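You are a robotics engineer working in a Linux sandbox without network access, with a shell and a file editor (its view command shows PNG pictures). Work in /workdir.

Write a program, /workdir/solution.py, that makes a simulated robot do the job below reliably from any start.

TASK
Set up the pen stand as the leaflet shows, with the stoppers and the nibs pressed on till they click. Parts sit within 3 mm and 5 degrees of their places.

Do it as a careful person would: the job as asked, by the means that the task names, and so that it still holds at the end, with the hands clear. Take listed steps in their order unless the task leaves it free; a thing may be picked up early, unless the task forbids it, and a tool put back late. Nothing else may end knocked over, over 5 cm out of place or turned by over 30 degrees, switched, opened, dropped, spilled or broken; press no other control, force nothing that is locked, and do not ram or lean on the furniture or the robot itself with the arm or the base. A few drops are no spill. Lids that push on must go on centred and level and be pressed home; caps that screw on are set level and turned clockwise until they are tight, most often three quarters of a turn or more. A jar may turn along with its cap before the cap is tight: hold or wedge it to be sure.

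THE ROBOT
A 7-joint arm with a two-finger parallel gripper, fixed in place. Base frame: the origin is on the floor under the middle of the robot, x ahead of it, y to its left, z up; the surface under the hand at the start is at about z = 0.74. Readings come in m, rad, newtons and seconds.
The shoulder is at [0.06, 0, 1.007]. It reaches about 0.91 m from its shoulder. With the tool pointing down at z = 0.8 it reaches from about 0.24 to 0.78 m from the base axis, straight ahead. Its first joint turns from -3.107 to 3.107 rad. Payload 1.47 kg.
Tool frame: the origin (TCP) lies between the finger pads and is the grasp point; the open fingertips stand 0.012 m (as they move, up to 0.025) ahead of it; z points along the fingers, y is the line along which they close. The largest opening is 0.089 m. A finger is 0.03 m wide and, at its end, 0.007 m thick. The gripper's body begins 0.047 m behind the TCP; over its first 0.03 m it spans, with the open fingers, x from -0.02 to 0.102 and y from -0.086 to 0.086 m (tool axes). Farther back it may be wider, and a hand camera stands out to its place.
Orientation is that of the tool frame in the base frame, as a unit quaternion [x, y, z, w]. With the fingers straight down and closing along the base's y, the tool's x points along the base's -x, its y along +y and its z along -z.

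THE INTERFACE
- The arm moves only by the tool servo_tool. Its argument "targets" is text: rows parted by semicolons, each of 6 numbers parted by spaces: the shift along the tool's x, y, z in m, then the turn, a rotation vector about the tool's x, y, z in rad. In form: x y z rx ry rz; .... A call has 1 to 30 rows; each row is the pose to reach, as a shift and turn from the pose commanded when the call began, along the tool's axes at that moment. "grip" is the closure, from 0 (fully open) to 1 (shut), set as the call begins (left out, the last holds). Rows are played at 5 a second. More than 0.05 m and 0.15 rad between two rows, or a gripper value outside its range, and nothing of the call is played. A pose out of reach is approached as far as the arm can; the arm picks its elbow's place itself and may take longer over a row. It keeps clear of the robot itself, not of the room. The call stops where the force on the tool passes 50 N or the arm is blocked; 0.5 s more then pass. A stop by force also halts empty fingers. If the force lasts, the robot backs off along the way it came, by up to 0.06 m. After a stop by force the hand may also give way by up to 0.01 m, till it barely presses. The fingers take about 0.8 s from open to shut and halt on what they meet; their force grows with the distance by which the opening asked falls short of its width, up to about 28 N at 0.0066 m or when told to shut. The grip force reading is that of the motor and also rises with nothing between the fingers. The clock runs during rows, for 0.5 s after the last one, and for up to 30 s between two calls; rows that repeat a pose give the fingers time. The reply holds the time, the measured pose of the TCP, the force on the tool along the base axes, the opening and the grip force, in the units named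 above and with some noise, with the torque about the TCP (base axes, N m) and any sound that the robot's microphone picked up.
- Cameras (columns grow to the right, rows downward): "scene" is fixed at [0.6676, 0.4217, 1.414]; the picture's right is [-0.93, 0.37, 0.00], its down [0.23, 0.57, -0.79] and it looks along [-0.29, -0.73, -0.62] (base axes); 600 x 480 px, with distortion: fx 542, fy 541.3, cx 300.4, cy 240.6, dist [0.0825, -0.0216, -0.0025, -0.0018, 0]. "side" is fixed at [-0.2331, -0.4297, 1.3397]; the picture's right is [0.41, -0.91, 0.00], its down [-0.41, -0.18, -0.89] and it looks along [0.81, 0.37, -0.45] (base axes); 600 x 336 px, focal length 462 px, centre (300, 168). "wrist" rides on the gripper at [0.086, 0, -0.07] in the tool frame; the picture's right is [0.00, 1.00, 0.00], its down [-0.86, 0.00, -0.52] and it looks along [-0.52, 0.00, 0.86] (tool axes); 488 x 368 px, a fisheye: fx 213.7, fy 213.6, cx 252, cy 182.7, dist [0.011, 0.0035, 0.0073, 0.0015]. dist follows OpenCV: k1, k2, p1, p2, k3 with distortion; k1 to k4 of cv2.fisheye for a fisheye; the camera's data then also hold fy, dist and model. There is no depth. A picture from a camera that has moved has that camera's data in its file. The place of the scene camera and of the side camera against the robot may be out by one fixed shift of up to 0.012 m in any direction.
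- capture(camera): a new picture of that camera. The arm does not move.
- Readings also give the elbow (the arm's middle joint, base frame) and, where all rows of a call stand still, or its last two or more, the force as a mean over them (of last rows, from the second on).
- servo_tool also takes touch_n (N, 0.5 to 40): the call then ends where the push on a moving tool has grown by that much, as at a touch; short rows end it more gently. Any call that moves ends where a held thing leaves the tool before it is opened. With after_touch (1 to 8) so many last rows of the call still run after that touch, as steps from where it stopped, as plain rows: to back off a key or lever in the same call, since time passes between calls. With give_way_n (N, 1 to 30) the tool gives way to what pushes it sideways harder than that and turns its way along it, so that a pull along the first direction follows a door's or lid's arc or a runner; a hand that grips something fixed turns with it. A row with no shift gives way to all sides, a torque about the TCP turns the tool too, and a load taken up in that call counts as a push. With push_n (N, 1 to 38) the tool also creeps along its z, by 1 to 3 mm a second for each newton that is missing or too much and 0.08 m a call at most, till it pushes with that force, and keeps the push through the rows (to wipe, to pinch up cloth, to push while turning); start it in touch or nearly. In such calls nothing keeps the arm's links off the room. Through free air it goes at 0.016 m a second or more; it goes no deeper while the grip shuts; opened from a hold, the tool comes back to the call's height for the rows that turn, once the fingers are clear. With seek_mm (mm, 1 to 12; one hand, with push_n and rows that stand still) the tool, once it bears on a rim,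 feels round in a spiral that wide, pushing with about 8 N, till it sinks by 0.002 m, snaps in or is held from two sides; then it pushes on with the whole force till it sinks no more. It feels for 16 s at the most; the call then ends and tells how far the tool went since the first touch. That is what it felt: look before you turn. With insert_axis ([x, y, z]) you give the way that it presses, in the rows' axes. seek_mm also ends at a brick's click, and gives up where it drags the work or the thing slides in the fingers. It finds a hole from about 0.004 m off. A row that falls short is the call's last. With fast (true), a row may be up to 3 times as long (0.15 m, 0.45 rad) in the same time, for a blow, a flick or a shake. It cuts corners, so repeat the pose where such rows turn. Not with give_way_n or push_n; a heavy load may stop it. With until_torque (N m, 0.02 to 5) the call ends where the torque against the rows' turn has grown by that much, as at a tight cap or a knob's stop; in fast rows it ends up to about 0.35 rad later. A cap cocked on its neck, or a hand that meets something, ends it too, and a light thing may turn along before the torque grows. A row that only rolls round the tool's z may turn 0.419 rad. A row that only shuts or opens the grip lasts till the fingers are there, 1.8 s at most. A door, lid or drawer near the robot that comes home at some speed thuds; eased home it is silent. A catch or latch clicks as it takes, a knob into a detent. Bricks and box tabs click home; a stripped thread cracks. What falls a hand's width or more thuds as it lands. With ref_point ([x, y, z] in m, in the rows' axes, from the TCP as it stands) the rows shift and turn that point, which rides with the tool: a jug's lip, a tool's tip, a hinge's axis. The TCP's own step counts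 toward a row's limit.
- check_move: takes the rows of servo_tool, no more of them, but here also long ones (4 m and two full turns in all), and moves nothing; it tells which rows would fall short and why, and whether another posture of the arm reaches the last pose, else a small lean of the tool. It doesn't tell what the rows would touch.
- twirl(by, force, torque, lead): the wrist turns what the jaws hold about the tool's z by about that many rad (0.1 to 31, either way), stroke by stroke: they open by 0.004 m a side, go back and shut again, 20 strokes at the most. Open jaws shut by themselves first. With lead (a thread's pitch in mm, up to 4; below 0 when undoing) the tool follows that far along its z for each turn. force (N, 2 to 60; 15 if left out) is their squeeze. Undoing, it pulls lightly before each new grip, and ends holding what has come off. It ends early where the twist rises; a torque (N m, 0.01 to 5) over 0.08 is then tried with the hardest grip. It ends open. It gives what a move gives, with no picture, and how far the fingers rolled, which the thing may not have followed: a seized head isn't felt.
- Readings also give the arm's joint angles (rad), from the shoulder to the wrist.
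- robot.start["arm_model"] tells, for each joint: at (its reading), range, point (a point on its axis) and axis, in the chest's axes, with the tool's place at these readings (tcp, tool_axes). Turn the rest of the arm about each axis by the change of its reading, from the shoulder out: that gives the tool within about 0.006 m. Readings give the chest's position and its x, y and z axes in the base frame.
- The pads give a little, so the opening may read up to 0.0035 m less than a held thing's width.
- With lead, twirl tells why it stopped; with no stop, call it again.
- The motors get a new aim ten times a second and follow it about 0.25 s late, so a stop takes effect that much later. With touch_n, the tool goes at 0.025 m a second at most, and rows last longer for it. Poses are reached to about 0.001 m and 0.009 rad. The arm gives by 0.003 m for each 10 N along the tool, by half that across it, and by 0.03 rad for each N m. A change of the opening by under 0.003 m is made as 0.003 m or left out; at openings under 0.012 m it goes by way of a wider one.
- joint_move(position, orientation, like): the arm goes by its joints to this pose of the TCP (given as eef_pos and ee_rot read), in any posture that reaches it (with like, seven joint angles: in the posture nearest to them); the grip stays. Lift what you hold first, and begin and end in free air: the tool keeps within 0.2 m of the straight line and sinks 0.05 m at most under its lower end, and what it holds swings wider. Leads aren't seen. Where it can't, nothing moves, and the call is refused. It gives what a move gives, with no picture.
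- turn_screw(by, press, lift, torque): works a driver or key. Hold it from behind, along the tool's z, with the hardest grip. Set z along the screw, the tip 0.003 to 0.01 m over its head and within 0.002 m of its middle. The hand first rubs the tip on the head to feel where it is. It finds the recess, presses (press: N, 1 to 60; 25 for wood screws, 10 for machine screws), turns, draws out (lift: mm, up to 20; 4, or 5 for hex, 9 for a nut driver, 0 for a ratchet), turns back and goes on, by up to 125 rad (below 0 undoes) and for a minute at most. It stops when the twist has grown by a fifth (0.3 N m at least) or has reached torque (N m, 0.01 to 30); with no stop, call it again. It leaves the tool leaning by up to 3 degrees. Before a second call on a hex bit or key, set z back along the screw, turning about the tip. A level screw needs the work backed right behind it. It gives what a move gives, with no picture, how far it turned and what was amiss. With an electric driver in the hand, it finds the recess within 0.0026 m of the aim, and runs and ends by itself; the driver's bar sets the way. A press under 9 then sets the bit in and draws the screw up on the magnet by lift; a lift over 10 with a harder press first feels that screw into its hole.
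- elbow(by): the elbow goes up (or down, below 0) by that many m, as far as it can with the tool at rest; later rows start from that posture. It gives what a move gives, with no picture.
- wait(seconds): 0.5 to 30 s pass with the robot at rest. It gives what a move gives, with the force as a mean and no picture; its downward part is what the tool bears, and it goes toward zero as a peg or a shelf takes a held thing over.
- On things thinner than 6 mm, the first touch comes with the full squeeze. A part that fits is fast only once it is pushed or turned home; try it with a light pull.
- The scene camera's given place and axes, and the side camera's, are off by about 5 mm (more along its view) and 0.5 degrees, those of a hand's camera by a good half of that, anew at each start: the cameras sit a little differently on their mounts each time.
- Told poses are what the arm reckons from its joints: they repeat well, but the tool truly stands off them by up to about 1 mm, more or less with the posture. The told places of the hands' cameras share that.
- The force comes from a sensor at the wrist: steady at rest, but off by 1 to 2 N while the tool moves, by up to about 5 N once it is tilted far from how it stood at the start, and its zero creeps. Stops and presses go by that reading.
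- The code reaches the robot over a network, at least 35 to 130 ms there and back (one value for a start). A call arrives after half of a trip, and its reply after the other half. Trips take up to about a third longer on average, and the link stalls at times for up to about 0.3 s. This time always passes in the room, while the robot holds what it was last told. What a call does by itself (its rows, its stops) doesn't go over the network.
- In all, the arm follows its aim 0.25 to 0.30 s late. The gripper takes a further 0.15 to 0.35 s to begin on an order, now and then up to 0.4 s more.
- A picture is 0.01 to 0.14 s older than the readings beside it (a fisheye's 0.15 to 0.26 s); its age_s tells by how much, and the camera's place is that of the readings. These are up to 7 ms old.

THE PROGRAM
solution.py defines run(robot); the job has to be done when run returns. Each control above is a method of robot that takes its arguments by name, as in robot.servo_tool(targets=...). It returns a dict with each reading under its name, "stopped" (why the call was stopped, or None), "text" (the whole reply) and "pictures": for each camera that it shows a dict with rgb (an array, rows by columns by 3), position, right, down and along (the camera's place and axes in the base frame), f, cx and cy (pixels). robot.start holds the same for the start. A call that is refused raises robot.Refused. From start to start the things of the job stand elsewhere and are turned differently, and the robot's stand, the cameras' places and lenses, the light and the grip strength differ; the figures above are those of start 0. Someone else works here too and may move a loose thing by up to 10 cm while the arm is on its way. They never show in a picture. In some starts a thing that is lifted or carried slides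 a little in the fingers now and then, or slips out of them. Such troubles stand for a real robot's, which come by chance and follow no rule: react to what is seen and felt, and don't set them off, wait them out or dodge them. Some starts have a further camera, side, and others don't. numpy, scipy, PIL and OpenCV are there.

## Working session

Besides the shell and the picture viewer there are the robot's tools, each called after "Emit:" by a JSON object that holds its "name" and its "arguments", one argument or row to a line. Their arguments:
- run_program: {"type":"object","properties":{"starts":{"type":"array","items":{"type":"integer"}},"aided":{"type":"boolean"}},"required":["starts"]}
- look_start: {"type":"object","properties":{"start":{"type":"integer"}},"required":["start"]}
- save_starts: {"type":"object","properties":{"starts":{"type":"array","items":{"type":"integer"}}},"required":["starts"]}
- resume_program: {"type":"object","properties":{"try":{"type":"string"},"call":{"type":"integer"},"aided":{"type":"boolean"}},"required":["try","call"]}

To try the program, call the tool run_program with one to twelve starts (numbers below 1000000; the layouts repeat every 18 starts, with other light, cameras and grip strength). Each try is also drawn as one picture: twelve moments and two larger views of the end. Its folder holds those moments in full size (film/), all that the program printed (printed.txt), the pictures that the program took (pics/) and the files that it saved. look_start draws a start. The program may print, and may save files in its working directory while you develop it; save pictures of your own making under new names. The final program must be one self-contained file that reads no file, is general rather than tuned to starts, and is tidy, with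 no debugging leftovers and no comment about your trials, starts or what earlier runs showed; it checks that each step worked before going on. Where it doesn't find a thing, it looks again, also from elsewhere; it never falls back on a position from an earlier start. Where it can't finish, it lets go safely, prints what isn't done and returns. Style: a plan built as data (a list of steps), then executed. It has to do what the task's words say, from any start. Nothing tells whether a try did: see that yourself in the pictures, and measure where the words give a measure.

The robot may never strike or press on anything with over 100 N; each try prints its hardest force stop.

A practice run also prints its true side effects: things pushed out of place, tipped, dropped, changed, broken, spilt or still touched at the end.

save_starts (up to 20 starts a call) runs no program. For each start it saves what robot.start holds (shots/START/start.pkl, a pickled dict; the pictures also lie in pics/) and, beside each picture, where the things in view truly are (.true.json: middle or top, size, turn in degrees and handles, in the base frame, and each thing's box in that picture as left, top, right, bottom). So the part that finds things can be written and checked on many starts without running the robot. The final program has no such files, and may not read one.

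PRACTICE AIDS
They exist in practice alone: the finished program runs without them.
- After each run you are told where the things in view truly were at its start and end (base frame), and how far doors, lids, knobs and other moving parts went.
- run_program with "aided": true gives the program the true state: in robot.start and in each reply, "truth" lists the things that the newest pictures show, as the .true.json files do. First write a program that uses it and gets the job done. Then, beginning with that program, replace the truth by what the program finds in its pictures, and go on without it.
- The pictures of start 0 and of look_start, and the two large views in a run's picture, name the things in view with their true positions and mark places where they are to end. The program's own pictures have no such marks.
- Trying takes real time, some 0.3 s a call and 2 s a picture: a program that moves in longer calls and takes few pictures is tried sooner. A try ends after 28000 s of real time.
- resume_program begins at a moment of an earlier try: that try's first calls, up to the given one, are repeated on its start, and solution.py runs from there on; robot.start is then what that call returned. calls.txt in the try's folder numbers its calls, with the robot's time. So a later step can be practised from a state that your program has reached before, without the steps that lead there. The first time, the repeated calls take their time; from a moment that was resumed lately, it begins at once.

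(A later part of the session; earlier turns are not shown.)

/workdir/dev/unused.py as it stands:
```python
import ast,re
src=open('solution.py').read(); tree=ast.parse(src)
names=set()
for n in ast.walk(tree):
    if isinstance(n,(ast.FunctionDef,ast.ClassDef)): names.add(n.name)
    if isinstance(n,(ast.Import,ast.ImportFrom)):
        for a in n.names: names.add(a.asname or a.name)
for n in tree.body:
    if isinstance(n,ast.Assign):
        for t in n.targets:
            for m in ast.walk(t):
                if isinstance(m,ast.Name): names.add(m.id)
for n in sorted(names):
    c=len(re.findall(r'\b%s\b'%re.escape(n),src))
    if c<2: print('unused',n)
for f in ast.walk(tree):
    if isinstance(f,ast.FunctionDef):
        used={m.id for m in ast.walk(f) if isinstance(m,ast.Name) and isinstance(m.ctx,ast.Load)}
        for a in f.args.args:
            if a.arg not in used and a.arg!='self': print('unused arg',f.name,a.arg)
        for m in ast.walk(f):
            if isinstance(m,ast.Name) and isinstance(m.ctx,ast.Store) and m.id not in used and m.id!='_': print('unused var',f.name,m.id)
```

View /workdir/runs/049_start328/film.png

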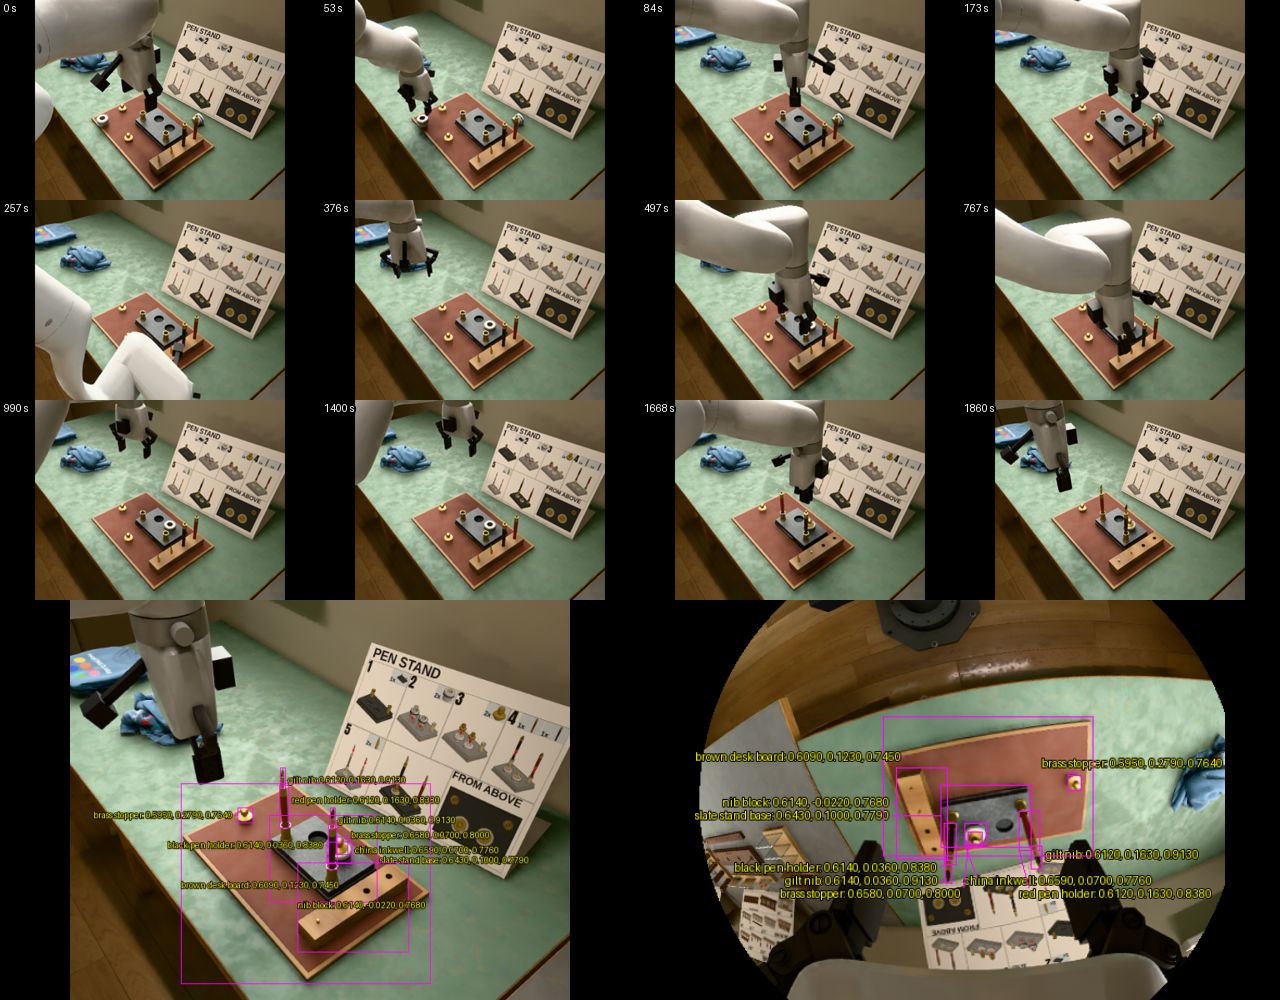

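```bash
cd /workdir && dev/build.sh && awk 'length>120' solution.py | wc -l && timeout 60 python3 dev/unused.py; cat src/10_shapes.py
```

```text
2070 solution.py
0
unused __call__
unused __matmul__
unused arg outline eye
"""Set up the pen stand: inkwells, stoppers, pen holders and nibs, in the leaflet's order.

Everything is found by fitting solid models of the parts to the wrist camera's
pictures. Grasps and paths are chosen against the same models. The plan is the
list PLAN at the end of this file; run() works through it and checks each step.
"""
from collections import Counter, namedtuple
from contextlib import contextmanager
from functools import cached_property, lru_cache

import cv2
import numpy as np
from scipy.ndimage import gaussian_filter, map_coordinates
from scipy.spatial.transform import Rotation

MM = 0.001
DEG = np.pi / 180
X, Y, Z = np.eye(3)
TABLE_Z = 0.74
GREEN, LEATHER, WOOD, DARK_WOOD, SLATE, GREY, BRASS, WHITE, RED, BLACK, HAND, PAPER = range(12)
UNLIT = {SLATE: GREY, WOOD: DARK_WOOD}


# ------------------------------------------------------------------ geometry

def unit(v):
    return np.asarray(v) / (norm(v)[..., None] + 1e-12)


def norm(v):
    return np.sqrt(dot(v, v))


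def dot(a, b):
    return np.einsum('...i,...i', a, b)


def square_to(v, axis):
    return v - axis * dot(v, axis)[..., None]


def turn(vector):
    return Rotation.from_rotvec(vector).as_matrix()


def turn_of(matrix):
    return Rotation.from_matrix(matrix).as_rotvec()


def angle(a, b):
    return np.arccos(np.clip(dot(unit(a), unit(b)), -1, 1))


def between(a, b):
    """The least turn from direction a to direction b."""
    return unit(np.cross(a, b)) * angle(a, b)


def heading(v):
    return np.arctan2(v[1], v[0])


def grid(*axes):
    """All combinations of the values, one to a row."""
    return np.stack(np.meshgrid(*axes, indexing='ij'), -1).reshape(-1, len(axes))


def ring_of(count):
    """Level directions, evenly spaced."""
    a = (np.arange(count) + 0.5) * 2 * np.pi / count
    return np.stack([np.cos(a), np.sin(a), 0 * a], 1)


class Pose:
    """A place p and axes R; calling it maps points out of its frame."""

    def __init__(self, p=(0, 0, 0), R=np.eye(3)):
        self.p, self.R = np.array(p, float), np.array(R, float)

    def __call__(self, points):
        return np.asarray(points) @ self.R.T + self.p

    def __matmul__(self, other):
        return Pose(self(other.p), self.R @ other.R)

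    def local(self, points):
        return (points - self.p) @ self.R

    def inverse(self):
        return Pose(-self.p @ self.R, self.R.T)

    def shifted(self, by):
        return Pose(self.p + by, self.R)

    @property
    def axis(self):
        return self.R[:, 2]

    @property
    def tilt(self):
        return angle(self.axis, Z)


# Each solid tells how far points are from it (distance), where rays meet it and what stuff
# they meet there (hit), which edges it shows (outline), and points on its surface (skin).

def slab(origin, rays, low, high):
    """Where rays enter and leave a box."""
    step = 1 / np.where(np.abs(rays) < 1e-9, 1e-9, rays)
    a, b = (low - origin) * step, (high - origin) * step
    return np.maximum(np.minimum(a, b).max(1), 0), np.maximum(a, b).min(1)


class Box:
    """A box between two corners, with round holes (x, y, radius, height of the floor) in its top, all in mm."""

    def __init__(self, low, high, stuff, holes=(), frame=Pose(), sharp='top sides'):
        self.low, self.high = np.array(low) * MM, np.array(high) * MM
        self.stuff, self.frame, self.holes = stuff, frame, np.array(holes) * MM
        size = self.high - self.low
        lines = []
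        for k, (i, j) in enumerate(((1, 2), (0, 2), (0, 1))):
            count = int(np.clip(size[k] / (3 * MM), 3, 40))
            for a in (self.low, self.high):
                for b in (self.low, self.high):
                    if ('sides' if k == 2 else 'top' if b is self.high else 'foot') in sharp:
                        points = np.zeros((count, 3))
                        points[:, k] = self.low[k] + size[k] * np.linspace(0.06, 0.94, count)
                        points[:, i], points[:, j] = a[i], b[j]
                        lines.append((points, np.tile(np.eye(3)[k], (count, 1))))
        for x, y, radius, _ in holes:
            ring = ring_of(int(16 + 2 * radius))
            lines.append(((ring * radius + (x, y, high[2])) * MM, np.cross(Z, ring)))
        self.lines = lines

    def distance(self, points):
        d = np.maximum(self.low - points, points - self.high)
        d = norm(np.maximum(d, 0)) + np.minimum(d.max(-1), 0)
        for x, y, radius, floor in self.holes:
            d = np.maximum(d, np.minimum(radius - norm(points[..., :2] - (x, y)), points[..., 2] - floor))
        return d

    def hit(self, origin, rays, shrink=0.0):
        enter, leave = slab(origin, rays, self.low + shrink, self.high - shrink)
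        side = origin[2] + enter * rays[:, 2] < self.high[2] - shrink - 1e-5
        return np.where(enter < leave, enter, np.inf), np.where(side, UNLIT.get(self.stuff, self.stuff), self.stuff)

    def outline(self, eye):
        return self.lines

    def skin(self, spacing):
        points = grid(*(np.linspace(a, b, int(np.ceil((b - a) / spacing)) + 1) for a, b in zip(self.low, self.high)))
        return self.frame(points[self.distance(points) > -1e-6])


class Lathe:
    """A turned solid. Its profile lists (radius mm, height mm, stuff from there on, sharp)."""
    CELL, MARGIN = 0.2 * MM, 16 * MM

    def __init__(self, profile, frame=Pose()):
        self.frame = frame
        self.rz = np.array([row[:2] for row in profile]) * MM
        (_, bottom), (radius, top) = self.rz.min(0), self.rz.max(0)
        self.low, self.high = np.array([-radius, -radius, bottom]), np.array([radius, radius, top])
        r, z = np.meshgrid(np.arange(0, radius + self.MARGIN, self.CELL),
                           np.arange(bottom - self.MARGIN, top + self.MARGIN, self.CELL), indexing='ij')
        nodes = np.stack([r, z], -1)
        gaps, inside = [], np.zeros(r.shape, bool)
        for a, b in zip(self.rz[:-1], self.rz[1:]):
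            along = np.clip((nodes - a) @ (b - a) / ((b - a) @ (b - a)), 0, 1)
            gaps.append(norm(nodes - a - along[..., None] * (b - a)))
            if a[1] != b[1]:
                inside ^= ((a[1] > z) != (b[1] > z)) & (r < a[0] + (z - a[1]) * (b[0] - a[0]) / (b[1] - a[1]))
        self.field = np.min(gaps, 0) * np.where(inside, -1, 1)
        self.stuffs = np.array([row[2] for row in profile])[np.argmin(gaps, 0)]
        self.lines = []
        for r, z, _, sharp in profile:
            if sharp:
                ring = ring_of(int(16 + 2 * r))
                self.lines.append(((ring * r + Z * z) * MM, np.cross(Z, ring)))

    def cells(self, points):
        i = np.hypot(points[..., 0], points[..., 1]) / self.CELL
        j = (points[..., 2] - self.low[2] + self.MARGIN) / self.CELL
        ci, cj = np.minimum(i, self.field.shape[0] - 1), np.clip(j, 0, self.field.shape[1] - 1)
        return ((ci + 0.5).astype(int), (cj + 0.5).astype(int)), np.hypot(i - ci, j - cj) * self.CELL

    def distance(self, points):
        cell, beyond = self.cells(points)
        d = self.field[cell]
        return np.where(beyond > 0, np.hypot(d, beyond), d)

    def hit(self, origin, rays, shrink=0.0):
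        depth, stuff = np.full(len(rays), np.inf), np.zeros(len(rays), int)
        enter, leave = slab(origin, rays, self.low, self.high)
        k = np.flatnonzero(enter < leave)
        if len(k):
            t = enter[k, None] + (leave - enter)[k, None] * np.linspace(0, 1, 40)
            points = origin + t[..., None] * rays[k, None]
            solid = self.distance(points) < -shrink
            rows, first = np.arange(len(k)), solid.argmax(1)
            depth[k] = np.where(solid.any(1), t[rows, first], np.inf)
            stuff[k] = self.stuffs[self.cells(points[rows, first])[0]]
        return depth, stuff

    def outline(self, eye):
        lines = list(self.lines)
        reach, bearing = np.hypot(eye[0], eye[1]) + 1e-9, heading(eye)
        for a, b in zip(self.rz[:-1], self.rz[1:]):
            dr, dz = b - a
            if dz < 1.9 * MM:
                continue
            cosine = (a[0] + dr * (eye[2] - a[1]) / dz) / reach
            if abs(cosine) < 0.97:
                count = max(2, int(dz / (1.6 * MM)))
                rz = a + (b - a) * ((np.arange(count) + 0.5) / count)[:, None]
                for side in (-1, 1):
                    phi = bearing + side * np.arccos(cosine)
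                    out = np.array([np.cos(phi), np.sin(phi), 0])
                    lines.append((rz[:, :1] * out + rz[:, 1:] * Z, np.tile(unit(dr * out + dz * Z), (count, 1))))
        return lines

    def skin(self, spacing):
        rz = np.vstack([np.linspace(a, b, int(norm(b - a) / spacing) + 1, endpoint=False)
                        for a, b in zip(self.rz[:-1], self.rz[1:])])
        return np.vstack([ring_of(1 + int(2 * np.pi * r / spacing)) * r + z * Z for r, z in rz])


class NibTube(Lathe):
    """A tube whose upper part is cut away to a point on its -y side."""
    RADIUS, SHOULDER, LENGTH = 3.8 * MM, 20 * MM, 38 * MM

    def __init__(self):
        r, top = self.RADIUS / MM, self.LENGTH / MM
        super().__init__([(0, 0, BRASS, 0), (r, 0, BRASS, 1), (r, top, BRASS, 0), (0, top, BRASS, 0)])
        z = np.linspace(self.SHOULDER + 0.2 * MM, self.LENGTH - 0.3 * MM, 18)
        for side in (-1, 1):
            points = np.stack([side * np.sqrt(self.RADIUS ** 2 - self.cut(z) ** 2), self.cut(z), z], 1)
            self.lines.append((points, unit(np.gradient(points, axis=0))))

    def cut(self, z):
        return self.RADIUS * (2 * ((self.LENGTH - np.clip(z, 0, self.LENGTH)) / (self.LENGTH - self.SHOULDER)) ** 2 - 1)

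    def distance(self, points):
        return np.maximum(super().distance(points), 0.8 * (points[..., 1] - self.cut(points[..., 2])))

    def outline(self, eye):
        return [(p[self.distance(p) < 0.3 * MM], t[self.distance(p) < 0.3 * MM]) for p, t in super().outline(eye)]


class Thing:
    """Some solids at a pose."""

    def __init__(self, kind, pose, solids=None):
        self.kind, self.pose = kind, pose
        self.solids = solids or MODELS[kind]

    @property
    def middle(self):
        return self.pose(self.solids[0].frame((self.solids[0].low + self.solids[0].high) / 2))

    @property
    def standing(self):
        return abs(self.pose.axis[2]) > np.cos(30 * DEG)

    @property
    def radius(self):
        """That of a ball about the middle which holds the thing."""
        return norm(self.solids[0].high - self.solids[0].low) / 2 + 0.02 * (len(self.solids) > 1)

    def distance(self, points):
        return np.min([s.distance((self.pose @ s.frame).local(points)) for s in self.solids], 0)

    def outline(self, eye):
        """Points on the edges that show from the eye, with the edges' directions."""
        points, tangents = [], []
        for solid in self.solids:
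            frame = self.pose @ solid.frame
            for p, t in solid.outline(frame.local(eye)):
                points.append(frame(p))
                tangents.append(t @ frame.R.T)
        return np.vstack(points), np.vstack(tangents)


def cast(things, eye, rays, shrink=0.0):
    """The depth and the stuff that each ray meets first; the table lies under everything."""
    depth = (TABLE_Z - shrink - eye[2]) / np.minimum(rays[:, 2], -1e-3)
    stuff = np.full(len(rays), GREEN)
    for thing in things:
        for solid in thing.solids:
            frame = thing.pose @ solid.frame
            d, s = solid.hit(frame.local(eye), rays @ frame.R, shrink)
            nearer = d < depth
            depth, stuff = np.where(nearer, d, depth), np.where(nearer, s, stuff)
    return depth, stuff


# -------------------------------------------------------------------- models

# The shapes of the things, in mm, each in its own frame.
WELLS = [(-30, -16), (30, -16)]
SOCKETS = [(-64, 30), (64, 30)]
RACK = {'nib': [(0, -75, 30), (0, -25, 30)], 'black holder': [(0, 25, 6)], 'red holder': [(0, 75, 6)]}
WELL_FLOOR, SLATE_TOP, BLOCK_TOP = 10, 24, 30
SOCKET = [(0, 24, BRASS, 0), (10.9, 24, BRASS, 1), (10.9, 25.8, BRASS, 0), (8.1, 28, BRASS, 0), (8.1, 53, BRASS, 0),
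          (9.7, 57, BRASS, 0), (9.7, 58, BRASS, 1), (7.7, 58, BRASS, 1), (5.2, 50, BRASS, 0), (5.2, 26, BRASS, 0),
          (0, 26, BRASS, 0)]
LEAFLET_LEAN = 30 * DEG


def holder(stuff):
    return [Lathe([(0, 0, stuff, 0), (4.4, 0, stuff, 1), (4.4, 30, stuff, 0), (5.6, 80, stuff, 0),
                   (5.3, 104.2, BRASS, 0), (6, 104.3, BRASS, 1), (6, 120.6, BRASS, 1), (2.7, 120.6, BRASS, 0),
                   (2.7, 128.4, BRASS, 1), (2, 129, BRASS, 0), (0, 129, BRASS, 0)])]


MODELS = {
    'board': [Box((-193.9, -128.9, 0), (193.9, 128.9, 9.9), WOOD, sharp='top'),
              Box((-186.9, -121.9, 0), (186.9, 121.9, 10), LEATHER, sharp='top')],
    'base': [Box((-85, -55, 0), (85, 55, 6), GREY, sharp=''),
             Box((-82, -52, 0), (82, 52, SLATE_TOP), SLATE, [(x, y, 17.4, WELL_FLOOR) for x, y in WELLS], sharp='top')]
            + [Lathe(SOCKET, Pose((x * MM, y * MM, 0))) for x, y in SOCKETS],
    'block': [Box((-22.1, -98, 0), (22.1, 98, BLOCK_TOP), WOOD)],
    'leaflet': [Box((-212, 0, 0), (212, 3, 306), PAPER, frame=Pose(R=turn(-LEAFLET_LEAN * X)), sharp='top sides foot')],
    'inkwell': [Lathe([(0, 0, WHITE, 0), (15.7, 0, WHITE, 0), (16.9, 1.2, WHITE, 1), (16.9, 15, WHITE, 0),
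                       (21, 17.4, WHITE, 1), (21, 21.7, WHITE, 1), (21, 25.5, WHITE, 1), (20.9, 28, WHITE, 0),
                       (20, 32.2, WHITE, 1), (18, 33, WHITE, 0), (10.3, 33, WHITE, 0), (9.6, 32.8, GREY, 1),
                       (9.6, 5, GREY, 0), (0, 5, GREY, 0)])],
    'stopper': [Lathe([(0, 0, WOOD, 0), (9, 0, WOOD, 1), (9.8, 1.2, WOOD, 0), (9.8, 7, BRASS, 0), (14.6, 7, BRASS, 1),
                       (14.6, 10.2, BRASS, 1), (4.8, 12, BRASS, 0), (4.8, 15, BRASS, 0), (7.4, 17.2, BRASS, 1),
                       (7.4, 26.4, BRASS, 1), (4, 27.8, BRASS, 0), (0, 28, BRASS, 0)])],
    'black holder': holder(BLACK),
    'red holder': holder(RED),
    'nib': [NibTube()],
    'peg': [Lathe([(0, 0, BRASS, 0), (2.7, 0, BRASS, 1), (2.7, 8, BRASS, 1), (0, 8, BRASS, 0)])],
}

FULL_GAP = 0.0889
PAD = 16


def tip_of(gap):
    """How far the fingertips stand ahead of the TCP; they swing on an arc."""
    return np.sqrt(0.055 ** 2 - (0.0355 - (FULL_GAP - gap) / 2) ** 2) - 0.030


def fingers(gap, grow=0):
    """The boxes of both fingers and their links, in the tool frame."""
    y, z = gap / 2 / MM, tip_of(gap) / MM
    boxes = []
    for low, high in (((-PAD, y, z - 45), (PAD, y + 7, z)), ((-9, y + 7, z - 45), (9, y + 13.5, z - 9)),
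                      ((-PAD, y, z - 62), (PAD, y + 20, z - 40)), ((-9, y, z - 95), (9, y + 42, z - 55))):
        for side in (0, np.pi):
            boxes.append(Box(np.array(low) - grow, np.array(high) + grow, HAND, frame=Pose(R=turn(side * Z)), sharp=''))
    return boxes


PALM = [Box((-23, -52, -110), (23, 52, -47), HAND, sharp=''), Box((-36, -50, -190), (36, 50, -110), HAND, sharp='')]
FITTINGS = [Box((-56, -19, -120), (-23, 19, -82), HAND, sharp=''),
            Box((-14, -13, -26), (14, 13, 0), HAND, frame=Pose((0.086, 0, -0.074), turn(-31 * DEG * Y)), sharp=''),
            Box((-60, -7, -22), (-14, 7, -10), HAND, frame=Pose((0.086, 0, -0.074), turn(-31 * DEG * Y)), sharp='')]
```

```bash
cd /workdir && cat src/20_view.py src/27_scene.py
```

```text
# -------------------------------------------------------------------- pictures

# The shades of each stuff: log red/green, log blue/green and log brightness, then their spreads.
SHADES = {
    GREEN: [(-0.26, -0.25, 4.4, 0.10, 0.08, 0.35), (-0.16, -0.16, 5.0, 0.05, 0.05, 0.22)],
    LEATHER: [(0.71, -0.57, 3.7, 0.07, 0.16, 0.30), (0.57, -0.31, 4.3, 0.05, 0.06, 0.18),
              (0.48, -0.21, 4.6, 0.05, 0.05, 0.18)],
    WOOD: [(0.42, -1.12, 3.8, 0.04, 0.20, 0.27), (0.34, -0.69, 4.5, 0.04, 0.10, 0.18),
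           (0.27, -0.40, 4.9, 0.04, 0.08, 0.20)],
    SLATE: [(0.00, -0.03, 4.0, 0.08, 0.09, 0.28), (-0.03, 0.00, 4.6, 0.04, 0.05, 0.28)],
    GREY: [(0.03, -0.08, 3.4, 0.18, 0.15, 0.50), (-0.03, 0.00, 4.6, 0.04, 0.05, 0.28)],
    BRASS: [(0.34, -1.65, 3.6, 0.08, 0.28, 0.33), (0.25, -1.05, 4.3, 0.05, 0.18, 0.27),
            (0.20, -0.70, 4.8, 0.05, 0.12, 0.26), (0.13, -0.40, 5.2, 0.05, 0.12, 0.18)],
    WHITE: [(0.15, -0.22, 4.3, 0.12, 0.11, 0.35), (0.04, -0.07, 5.2, 0.05, 0.06, 0.25),
            (0.01, -0.03, 5.5, 0.04, 0.05, 0.20)],
    RED: [(1.30, -1.22, 3.4, 0.12, 0.20, 0.25), (1.05, -0.85, 4.0, 0.14, 0.25, 0.30)],
    BLACK: [(0.42, -0.58, 2.65, 0.16, 0.28, 0.22), (0.15, -0.20, 3.3, 0.15, 0.20, 0.30)],
    HAND: [(0.11, -0.45, 3.1, 0.15, 0.28, 0.53)],
    PAPER: [(0.10, -0.16, 4.8, 0.05, 0.07, 0.30), (0.05, -0.08, 5.3, 0.04, 0.05, 0.22)],
}
SHADES[DARK_WOOD] = SHADES[WOOD]


def tones(rgb):
    logs = np.log(cv2.GaussianBlur(rgb, (0, 0), 0.7) + 6)
    return np.stack([logs[..., 0] - logs[..., 1], logs[..., 2] - logs[..., 1], logs.mean(-1)], -1)


def likelihoods(tone):
    """The log likelihood of each stuff for each of these tones."""
    def likelihood(shade):
        return -4.5 * np.log1p((((tone - shade[:3]) / shade[3:]) ** 2).sum(-1) / 6) - np.log(shade[3:]).sum()

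    return np.stack([np.max([*map(likelihood, np.float32(SHADES[stuff]))], 0) for stuff in sorted(SHADES)], -1)


class Camera:
    """What is learnt about the wrist camera: how it sits on its mount, and its colour cast."""

    def __init__(self):
        self.mount, self.tint = Pose(), np.zeros(3, np.float32)

    def balance(self, views):
        """Take the colour cast from the table top and the board's leather."""
        tone = np.vstack([tones(view.rgb)[::4, ::4].reshape(-1, 3) for view in views])
        offs = [tone - SHADES[stuff][-1][:3] for stuff in (GREEN, LEATHER)]
        bins = [np.linspace(-0.31, 0.31, 32)] * 2 + [np.linspace(-0.85, 0.85, 18)]
        votes = np.prod([gaussian_filter(np.histogramdd(off, bins)[0], 1.5) for off in offs], 0)
        tint = [edges[k:k + 2].mean() for edges, k in zip(bins, np.unravel_index(votes.argmax(), votes.shape))]
        near = [off[norm((off - tint) / (0.05, 0.05, 0.3)) < 2] for off in offs]
        if min(map(len, near)) > 50:
            self.tint = np.mean([np.median(off, 0) for off in near], 0).astype(np.float32)


class View:
    """One picture of the wrist camera."""

    def __init__(self, picture, told, camera, tool, gap):
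        self.rgb = picture['rgb'].astype(np.float32)
        self.focal = np.array([picture['f'], picture.get('fy', picture['f'])])
        self.centre = np.array([picture['cx'], picture['cy']])
        self.dist = np.array(picture['dist'], float)
        self.told, self.camera = told, camera
        self.hand = Thing('hand', tool, fingers(gap, grow=2) + PALM)
        self.size = np.array(self.rgb.shape[1::-1])

    @property
    def pose(self):
        return self.told @ self.camera.mount

    @cached_property
    def matches(self):
        """How well each pixel suits each stuff, from 0 to 1."""
        logs = likelihoods(tones(self.rgb) - self.camera.tint)
        return np.clip(1 + (logs - np.maximum(logs.max(-1, keepdims=True), 1)) / 6, 0, 1)

    @cached_property
    def glints(self):
        """How much yellower each pixel is than those round it, from 0 to 1."""
        blueness = np.clip(200 + 80 * tones(self.rgb)[..., 1], 0, 255).astype(np.uint8)
        return np.clip((cv2.medianBlur(blueness, 19).astype(np.float32) - blueness - 3) / 20, 0, 1)

    @cached_property
    def clear(self):
        """The pixels that show the room, not the hand or the lens's rim."""
        pixels = np.stack(np.meshgrid(*(np.arange(1.5, n, 4) for n in self.size)), -1)
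        free = cast([self.hand], self.pose.p, self.rays(pixels).reshape(-1, 3))[1].reshape(pixels.shape[:2]) != HAND
        free = cv2.erode((free & self.inside(pixels, 0)).astype(np.uint8), np.ones((3, 3)), borderValue=0)
        return cv2.resize(free, tuple(self.size), interpolation=cv2.INTER_NEAREST) > 0

    def cells(self, points):
        """The rows and columns at which the points show."""
        q = np.clip(self.project(points) + 0.5, 0, self.size - 1).astype(int)
        return q[..., 1], q[..., 0]

    def bend(self, theta):
        """The fisheye's law: how far from the centre, in focal lengths, a ray at this angle shows."""
        return theta * np.polyval([*self.dist[::-1], 1], theta ** 2)

    def project(self, points):
        q = self.pose.local(points)
        r = np.hypot(q[..., 0], q[..., 1]) + 1e-12
        return q[..., :2] * (self.bend(np.arctan2(r, q[..., 2])) / r)[..., None] * self.focal + self.centre

    def rays(self, pixels):
        q = (pixels - self.centre) / self.focal
        r = norm(q) + 1e-12
        table = np.linspace(0, 1.6, 400)
        theta = np.interp(r, self.bend(table), table)
        return np.concatenate([q * (np.sin(theta) / r)[..., None], np.cos(theta)[..., None]], -1) @ self.pose.R.T

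    def inside(self, pixels, margin=5):
        return (((pixels > margin) & (pixels < self.size - margin)).all(-1)
                & (norm(pixels - self.centre) < 0.485 * self.size[0] - margin))

    def sample(self, image, pixels):
        q = pixels.astype(np.float32)
        return cv2.remap(image, q[..., 0], q[..., 1], cv2.INTER_CUBIC, borderMode=cv2.BORDER_REPLICATE)

    def visible_edges(self, thing, others):
        """The thing's edge points that nothing hides, with their directions."""
        eye = self.pose.p
        points, tangents = thing.outline(eye)
        keep = self.inside(self.project(points)) & (norm(np.cross(unit(points - eye), tangents)) > 0.2)
        points, tangents = points[keep], tangents[keep]
        depth, _ = cast([thing, self.hand, *others], eye, unit(points - eye), shrink=0.25 * MM)
        keep = depth > norm(points - eye) - 0.8 * MM
        return points[keep], tangents[keep]

    def find_edges(self, points, tangents, reach):
        """For each point: the picture's normal, the offset of the real edge along it and its strength."""
        pixels = self.project(points)
        along = unit(self.project(points + tangents * 0.2 * MM) - pixels)
        normal = np.stack([-along[:, 1], along[:, 0]], 1)
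        steps = np.arange(-reach - 1, reach + 1.01, 0.5)
        line = pixels[:, None] + steps[:, None] * normal[:, None]
        colours = sum(self.sample(self.rgb, line + s * along[:, None]) for s in (-1, 0, 1)) / 3
        slope = norm(colours[:, 2:] - colours[:, :-2]) / np.sqrt(colours[:, 1:-1].mean(-1).clip(0) + 15)
        peak = (slope[:, 1:-1] >= slope[:, 2:]) & (slope[:, 1:-1] > slope[:, :-2])
        merit = peak * np.sqrt(slope[:, 1:-1]) * np.exp(-(steps[2:-2] / reach) ** 2)
        rows, k = np.arange(len(points)), merit.argmax(1) + 1
        a, b, c = slope[rows, k - 1], slope[rows, k], slope[rows, k + 1]
        offset = steps[k + 1] + 0.25 * np.clip((c - a) / (2 * b - a - c + 1e-9), -1, 1)
        return normal, offset, np.where(merit.max(1) > 0, b, 0)


def fit(views, things, sigmas, others=(), reaches=(4, 3, 2, 1.5, 1.5), mount_sigma=None):
    """Move the things (and, with mount_sigma, the camera) till their edges meet those of the pictures.

    sigmas holds for each thing how far it may be off: six figures (shift, turn)
    and the axes that they refer to. Returns each thing's share of edges found.
    """
    n = 6 * len(things) + 6
    prior, moved = np.zeros((n, n)), np.zeros(n)
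    for k, (sigma, axes) in enumerate([*sigmas, (mount_sigma or [1e-7] * 6, np.eye(3))]):
        frame = np.kron(np.eye(2), axes)
        prior[6 * k:6 * k + 6, 6 * k:6 * k + 6] = frame @ np.diag(np.array(sigma, float) ** -2) @ frame.T
    for reach in reaches:
        rows, offsets, weights, owners = [np.zeros((0, n))], [np.zeros(0)], [np.zeros(0)], [np.zeros(0)]
        for view in views:
            camera = view.pose
            for k, thing in enumerate(things):
                points, tangents = view.visible_edges(thing, [t for t in (*things, *others) if t is not thing])
                if len(points) < 4:
                    continue
                normal, offset, strength = view.find_edges(points, tangents, reach)
                pixels = view.project(points)
                g = np.stack([dot(view.project(points + 1e-5 * e) - pixels, normal) for e in np.eye(3)], 1) / 1e-5
                row = np.zeros((len(points), n))
                row[:, 6 * k:6 * k + 6] = np.hstack([g, np.cross(points - thing.pose.p, g)])
                row[:, -6:] = -np.hstack([g @ camera.R, np.cross(points - camera.p, g) @ camera.R])
                rows.append(row)
                offsets.append(offset)
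                weights.append(np.clip(strength / 1.5, 0, 1) ** 2)
                owners.append(np.full(len(points), k))
        rows, offsets, weights, owners = np.vstack(rows), *map(np.concatenate, (offsets, weights, owners))
        step = np.zeros(n)
        for scale in (1.0, 0.6, 0.4, 0.3, 0.3):
            w = weights / (1 + ((offsets - rows @ step) / (scale * reach)) ** 2) ** 2
            step = np.linalg.solve(rows.T @ (rows * w[:, None]) + prior, rows.T @ (w * offsets) - prior @ moved)
        moved += step
        for k, thing in enumerate(things):
            thing.pose = Pose(thing.pose.p + step[6 * k:6 * k + 3], turn(step[6 * k + 3:6 * k + 6]) @ thing.pose.R)
        if mount_sigma:
            views[0].camera.mount = views[0].camera.mount @ Pose(step[-6:-3], turn(step[-3:]))
    found = (np.abs(offsets - rows @ step) < 0.7) & (weights > 0.15)
    return [found[owners == k].sum() / max(np.sum(owners == k), 12) for k in range(len(things))]


class Trouble(Exception):
    """Something did not go as planned."""


def find_board(views):
    places = grid(*(np.arange(a, b, 0.025) for a, b in WORKSPACE.T), np.arange(0, 180, 15) * DEG)
    return search_face(views, 'board', places, TABLE_Z)


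def find_fixtures(views):
    """The board, the base, the block and the leaflet. Fitting them also shows how the camera sits on its mount."""
    board = find_board(views)
    if not board:
        raise Trouble('the board is not in sight')
    level = TABLE_Z + 10 * MM
    offsets = np.arange(-0.3, 0.3, 0.02)
    places = grid(board.pose.p[0] + offsets, board.pose.p[1] + offsets, np.arange(0, 180, 15) * DEG)
    base, block = (search_face(views, kind, places, level) for kind in ('base', 'block'))
    if not (base and block):
        raise Trouble('the base or the block is not in sight')
    base = max((base, Thing('base', base.pose @ HALF_TURN)), key=lambda t: colour_check(t, views, [board, block]).suits)
    fit(views, [board, base], [FLAT, FLAT], [block], (8, 5, 3, 2), mount_sigma=[4 * MM] * 3 + [0.008] * 3)
    refit(block, views, [board, base], FLAT, NUDGES)
    shares = fit(views, [board, base, block], [FLAT, NEARLY_FLAT, FLAT], (), (2, 1.5, 1.5),
                 mount_sigma=[2 * MM] * 3 + [0.004] * 3)
    if shares[1] < 0.42:
        raise Trouble('the base is not seen clearly')
    yaw, back, aside = grid(np.arange(0, 360, 10) * DEG, np.arange(0.16, 0.45, 0.03), np.arange(-0.2, 0.21, 0.04)).T
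    places = np.stack([board.pose.p[0] - np.sin(yaw) * back + np.cos(yaw) * aside,
                       board.pose.p[1] + np.cos(yaw) * back + np.sin(yaw) * aside, yaw], 1)
    leaflet = search_face(views, 'leaflet', places, TABLE_Z)
    if leaflet:
        refit(leaflet, views, [board, base, block], FLAT, NUDGES, enough=0.95)
    return [thing for thing in (board, base, block, leaflet) if thing]


def distinct(found):
    """The parts among these (sureness, part), surest first, less those that are another look at a surer one."""
    parts = []
    for _, part in sorted(found, key=lambda entry: -entry[0]):
        if all(norm(part.middle - other.middle) > max(1.5 * part.solids[0].high[0], 20 * MM) for other in parts):
            parts.append(part)
    return parts


class Scene:
    """What is where: all things but the one in the hand, and which of them sit in the plan's places."""

    def __init__(self, plan, views, in_hand=None, refuted=()):
        self.views, self.things, self.refuted = views, find_fixtures(views), refuted
        self.table = table_top(views)
        self.placed = {'base': self.get('base')}
        found = []
        for step in plan:
            if step.on in self.placed:
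                part = Thing(step.kind, self.seat(step))
                riders = [Thing(s.kind, part.pose @ Pose(np.array(s.at) * MM)) for s in plan if s.on == step.name]
                sure = confirm_lodged(part, views, self.things + riders, True) * self.trust(part)
                if sure > 0.27 and self.is_home(part, step):
                    self.place(part, step)
                elif sure > SURE:
                    found.append((sure, part))
        wanted = Counter(STOCK) - Counter([in_hand, *(thing.kind for thing in self.things)])
        found += self.racked(wanted)
        self.things += [part for _, part in found]
        self.complete = all([self.find_loose(kind, wanted[kind], found) for kind in STOCK])
        self.things += self.bare_pegs()

    def get(self, kind):
        return next(thing for thing in self.things if thing.kind == kind)

    def without(self, *things):
        return [thing for thing in self.things if thing not in things]

    def loose(self, *kinds):
        return [thing for thing in self.things if thing.kind in kinds and thing not in self.placed.values()]

    def seat(self, step):
        return Pose(self.placed[step.on].pose(np.array(step.at) * MM), self.placed['base'].pose.R)

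    def blockers(self, step):
        """The loose parts that are in the way at the step's place."""
        skin = self.seat(step)(MODELS[step.kind][0].skin(4 * MM))
        return [part for part in self.loose(*STOCK) if part.distance(skin).min() < 4 * MM]

    def is_home(self, part, step):
        seat = self.seat(step)
        return norm(part.pose.p - seat.p) < 3 * MM and angle(part.pose.axis, seat.axis) < 5 * DEG

    def place(self, part, step):
        self.things.append(part)
        self.placed[step.name] = part

    def trust(self, part):
        """0 inside another thing, and less than 1 where a close look has failed to find a part in such a posture."""
        if any(t.distance(part.middle) < -1 * MM for t in self.things if t.kind != part.kind):
            return 0
        return 0.85 ** sum(norm(t.middle - part.middle) < 20 * MM and t.standing == part.standing for t in self.refuted)

    def racked(self, wanted):
        """The parts on the block, each with how sure that is; they also tell which way round the block stands."""
        block, choices = self.get('block'), []
        for pose in (block.pose, block.pose @ HALF_TURN):
            parts = [Thing(kind, pose @ Pose(np.array(at) * MM)) for kind in RACK if wanted[kind] for at in RACK[kind]]
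            found = [(confirm_lodged(part, self.views, self.things + parts) * self.trust(part), part) for part in parts]
            choices.append([(sure, part) for sure, part in found if sure > 0.3])
        return max(choices, key=lambda found: sum(sure for sure, _ in found))

    def bare_pegs(self):
        """A peg for each empty place on the block; an empty block looks much the same from both ends."""
        places = [self.get('block').pose(np.array((x, y, BLOCK_TOP)) * MM) for row in RACK.values() for x, y, _ in row]
        taken = [part for part in self.loose(*RACK) if part.standing]
        return [Thing('peg', Pose(p)) for p in places if all(part.distance(p) > 3 * MM for part in taken)]

    def find_loose(self, kind, count, found):
        """Keep the likeliest `count` parts of a kind, looking beyond those found if need be; says if all are there."""
        found = [(sure, part) for sure, part in found if part.kind == kind]
        for sure, part in sightings(self.views, kind, self.things, self.table, count + 4) if len(found) < count else ():
            sure = sure and sure * self.trust(part)
            if sure > 0.32:
                found.append((sure, part))
            if sure > 0.32 and count > 1 and (kind != 'nib' or sure > 0.55):
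                self.things.append(part)
            if len(distinct([entry for entry in found if entry[0] > 0.55])) >= count:
                if not (kind == 'nib' and sure and part.standing):
                    break
        self.things = self.without(*(part for _, part in found)) + distinct(found)[:count]
        return len(distinct(found)) >= count
```

```bash
cd /workdir && grep -n "truth\|open(\|pickle\|DROPS\|debug\|TODO" solution.py; md5sum solution.py; cp solution.py /tmp/solution_final_a.py
```

```text
4bb4c7f8fb4291445d1bf9d3196bd862  solution.py
```

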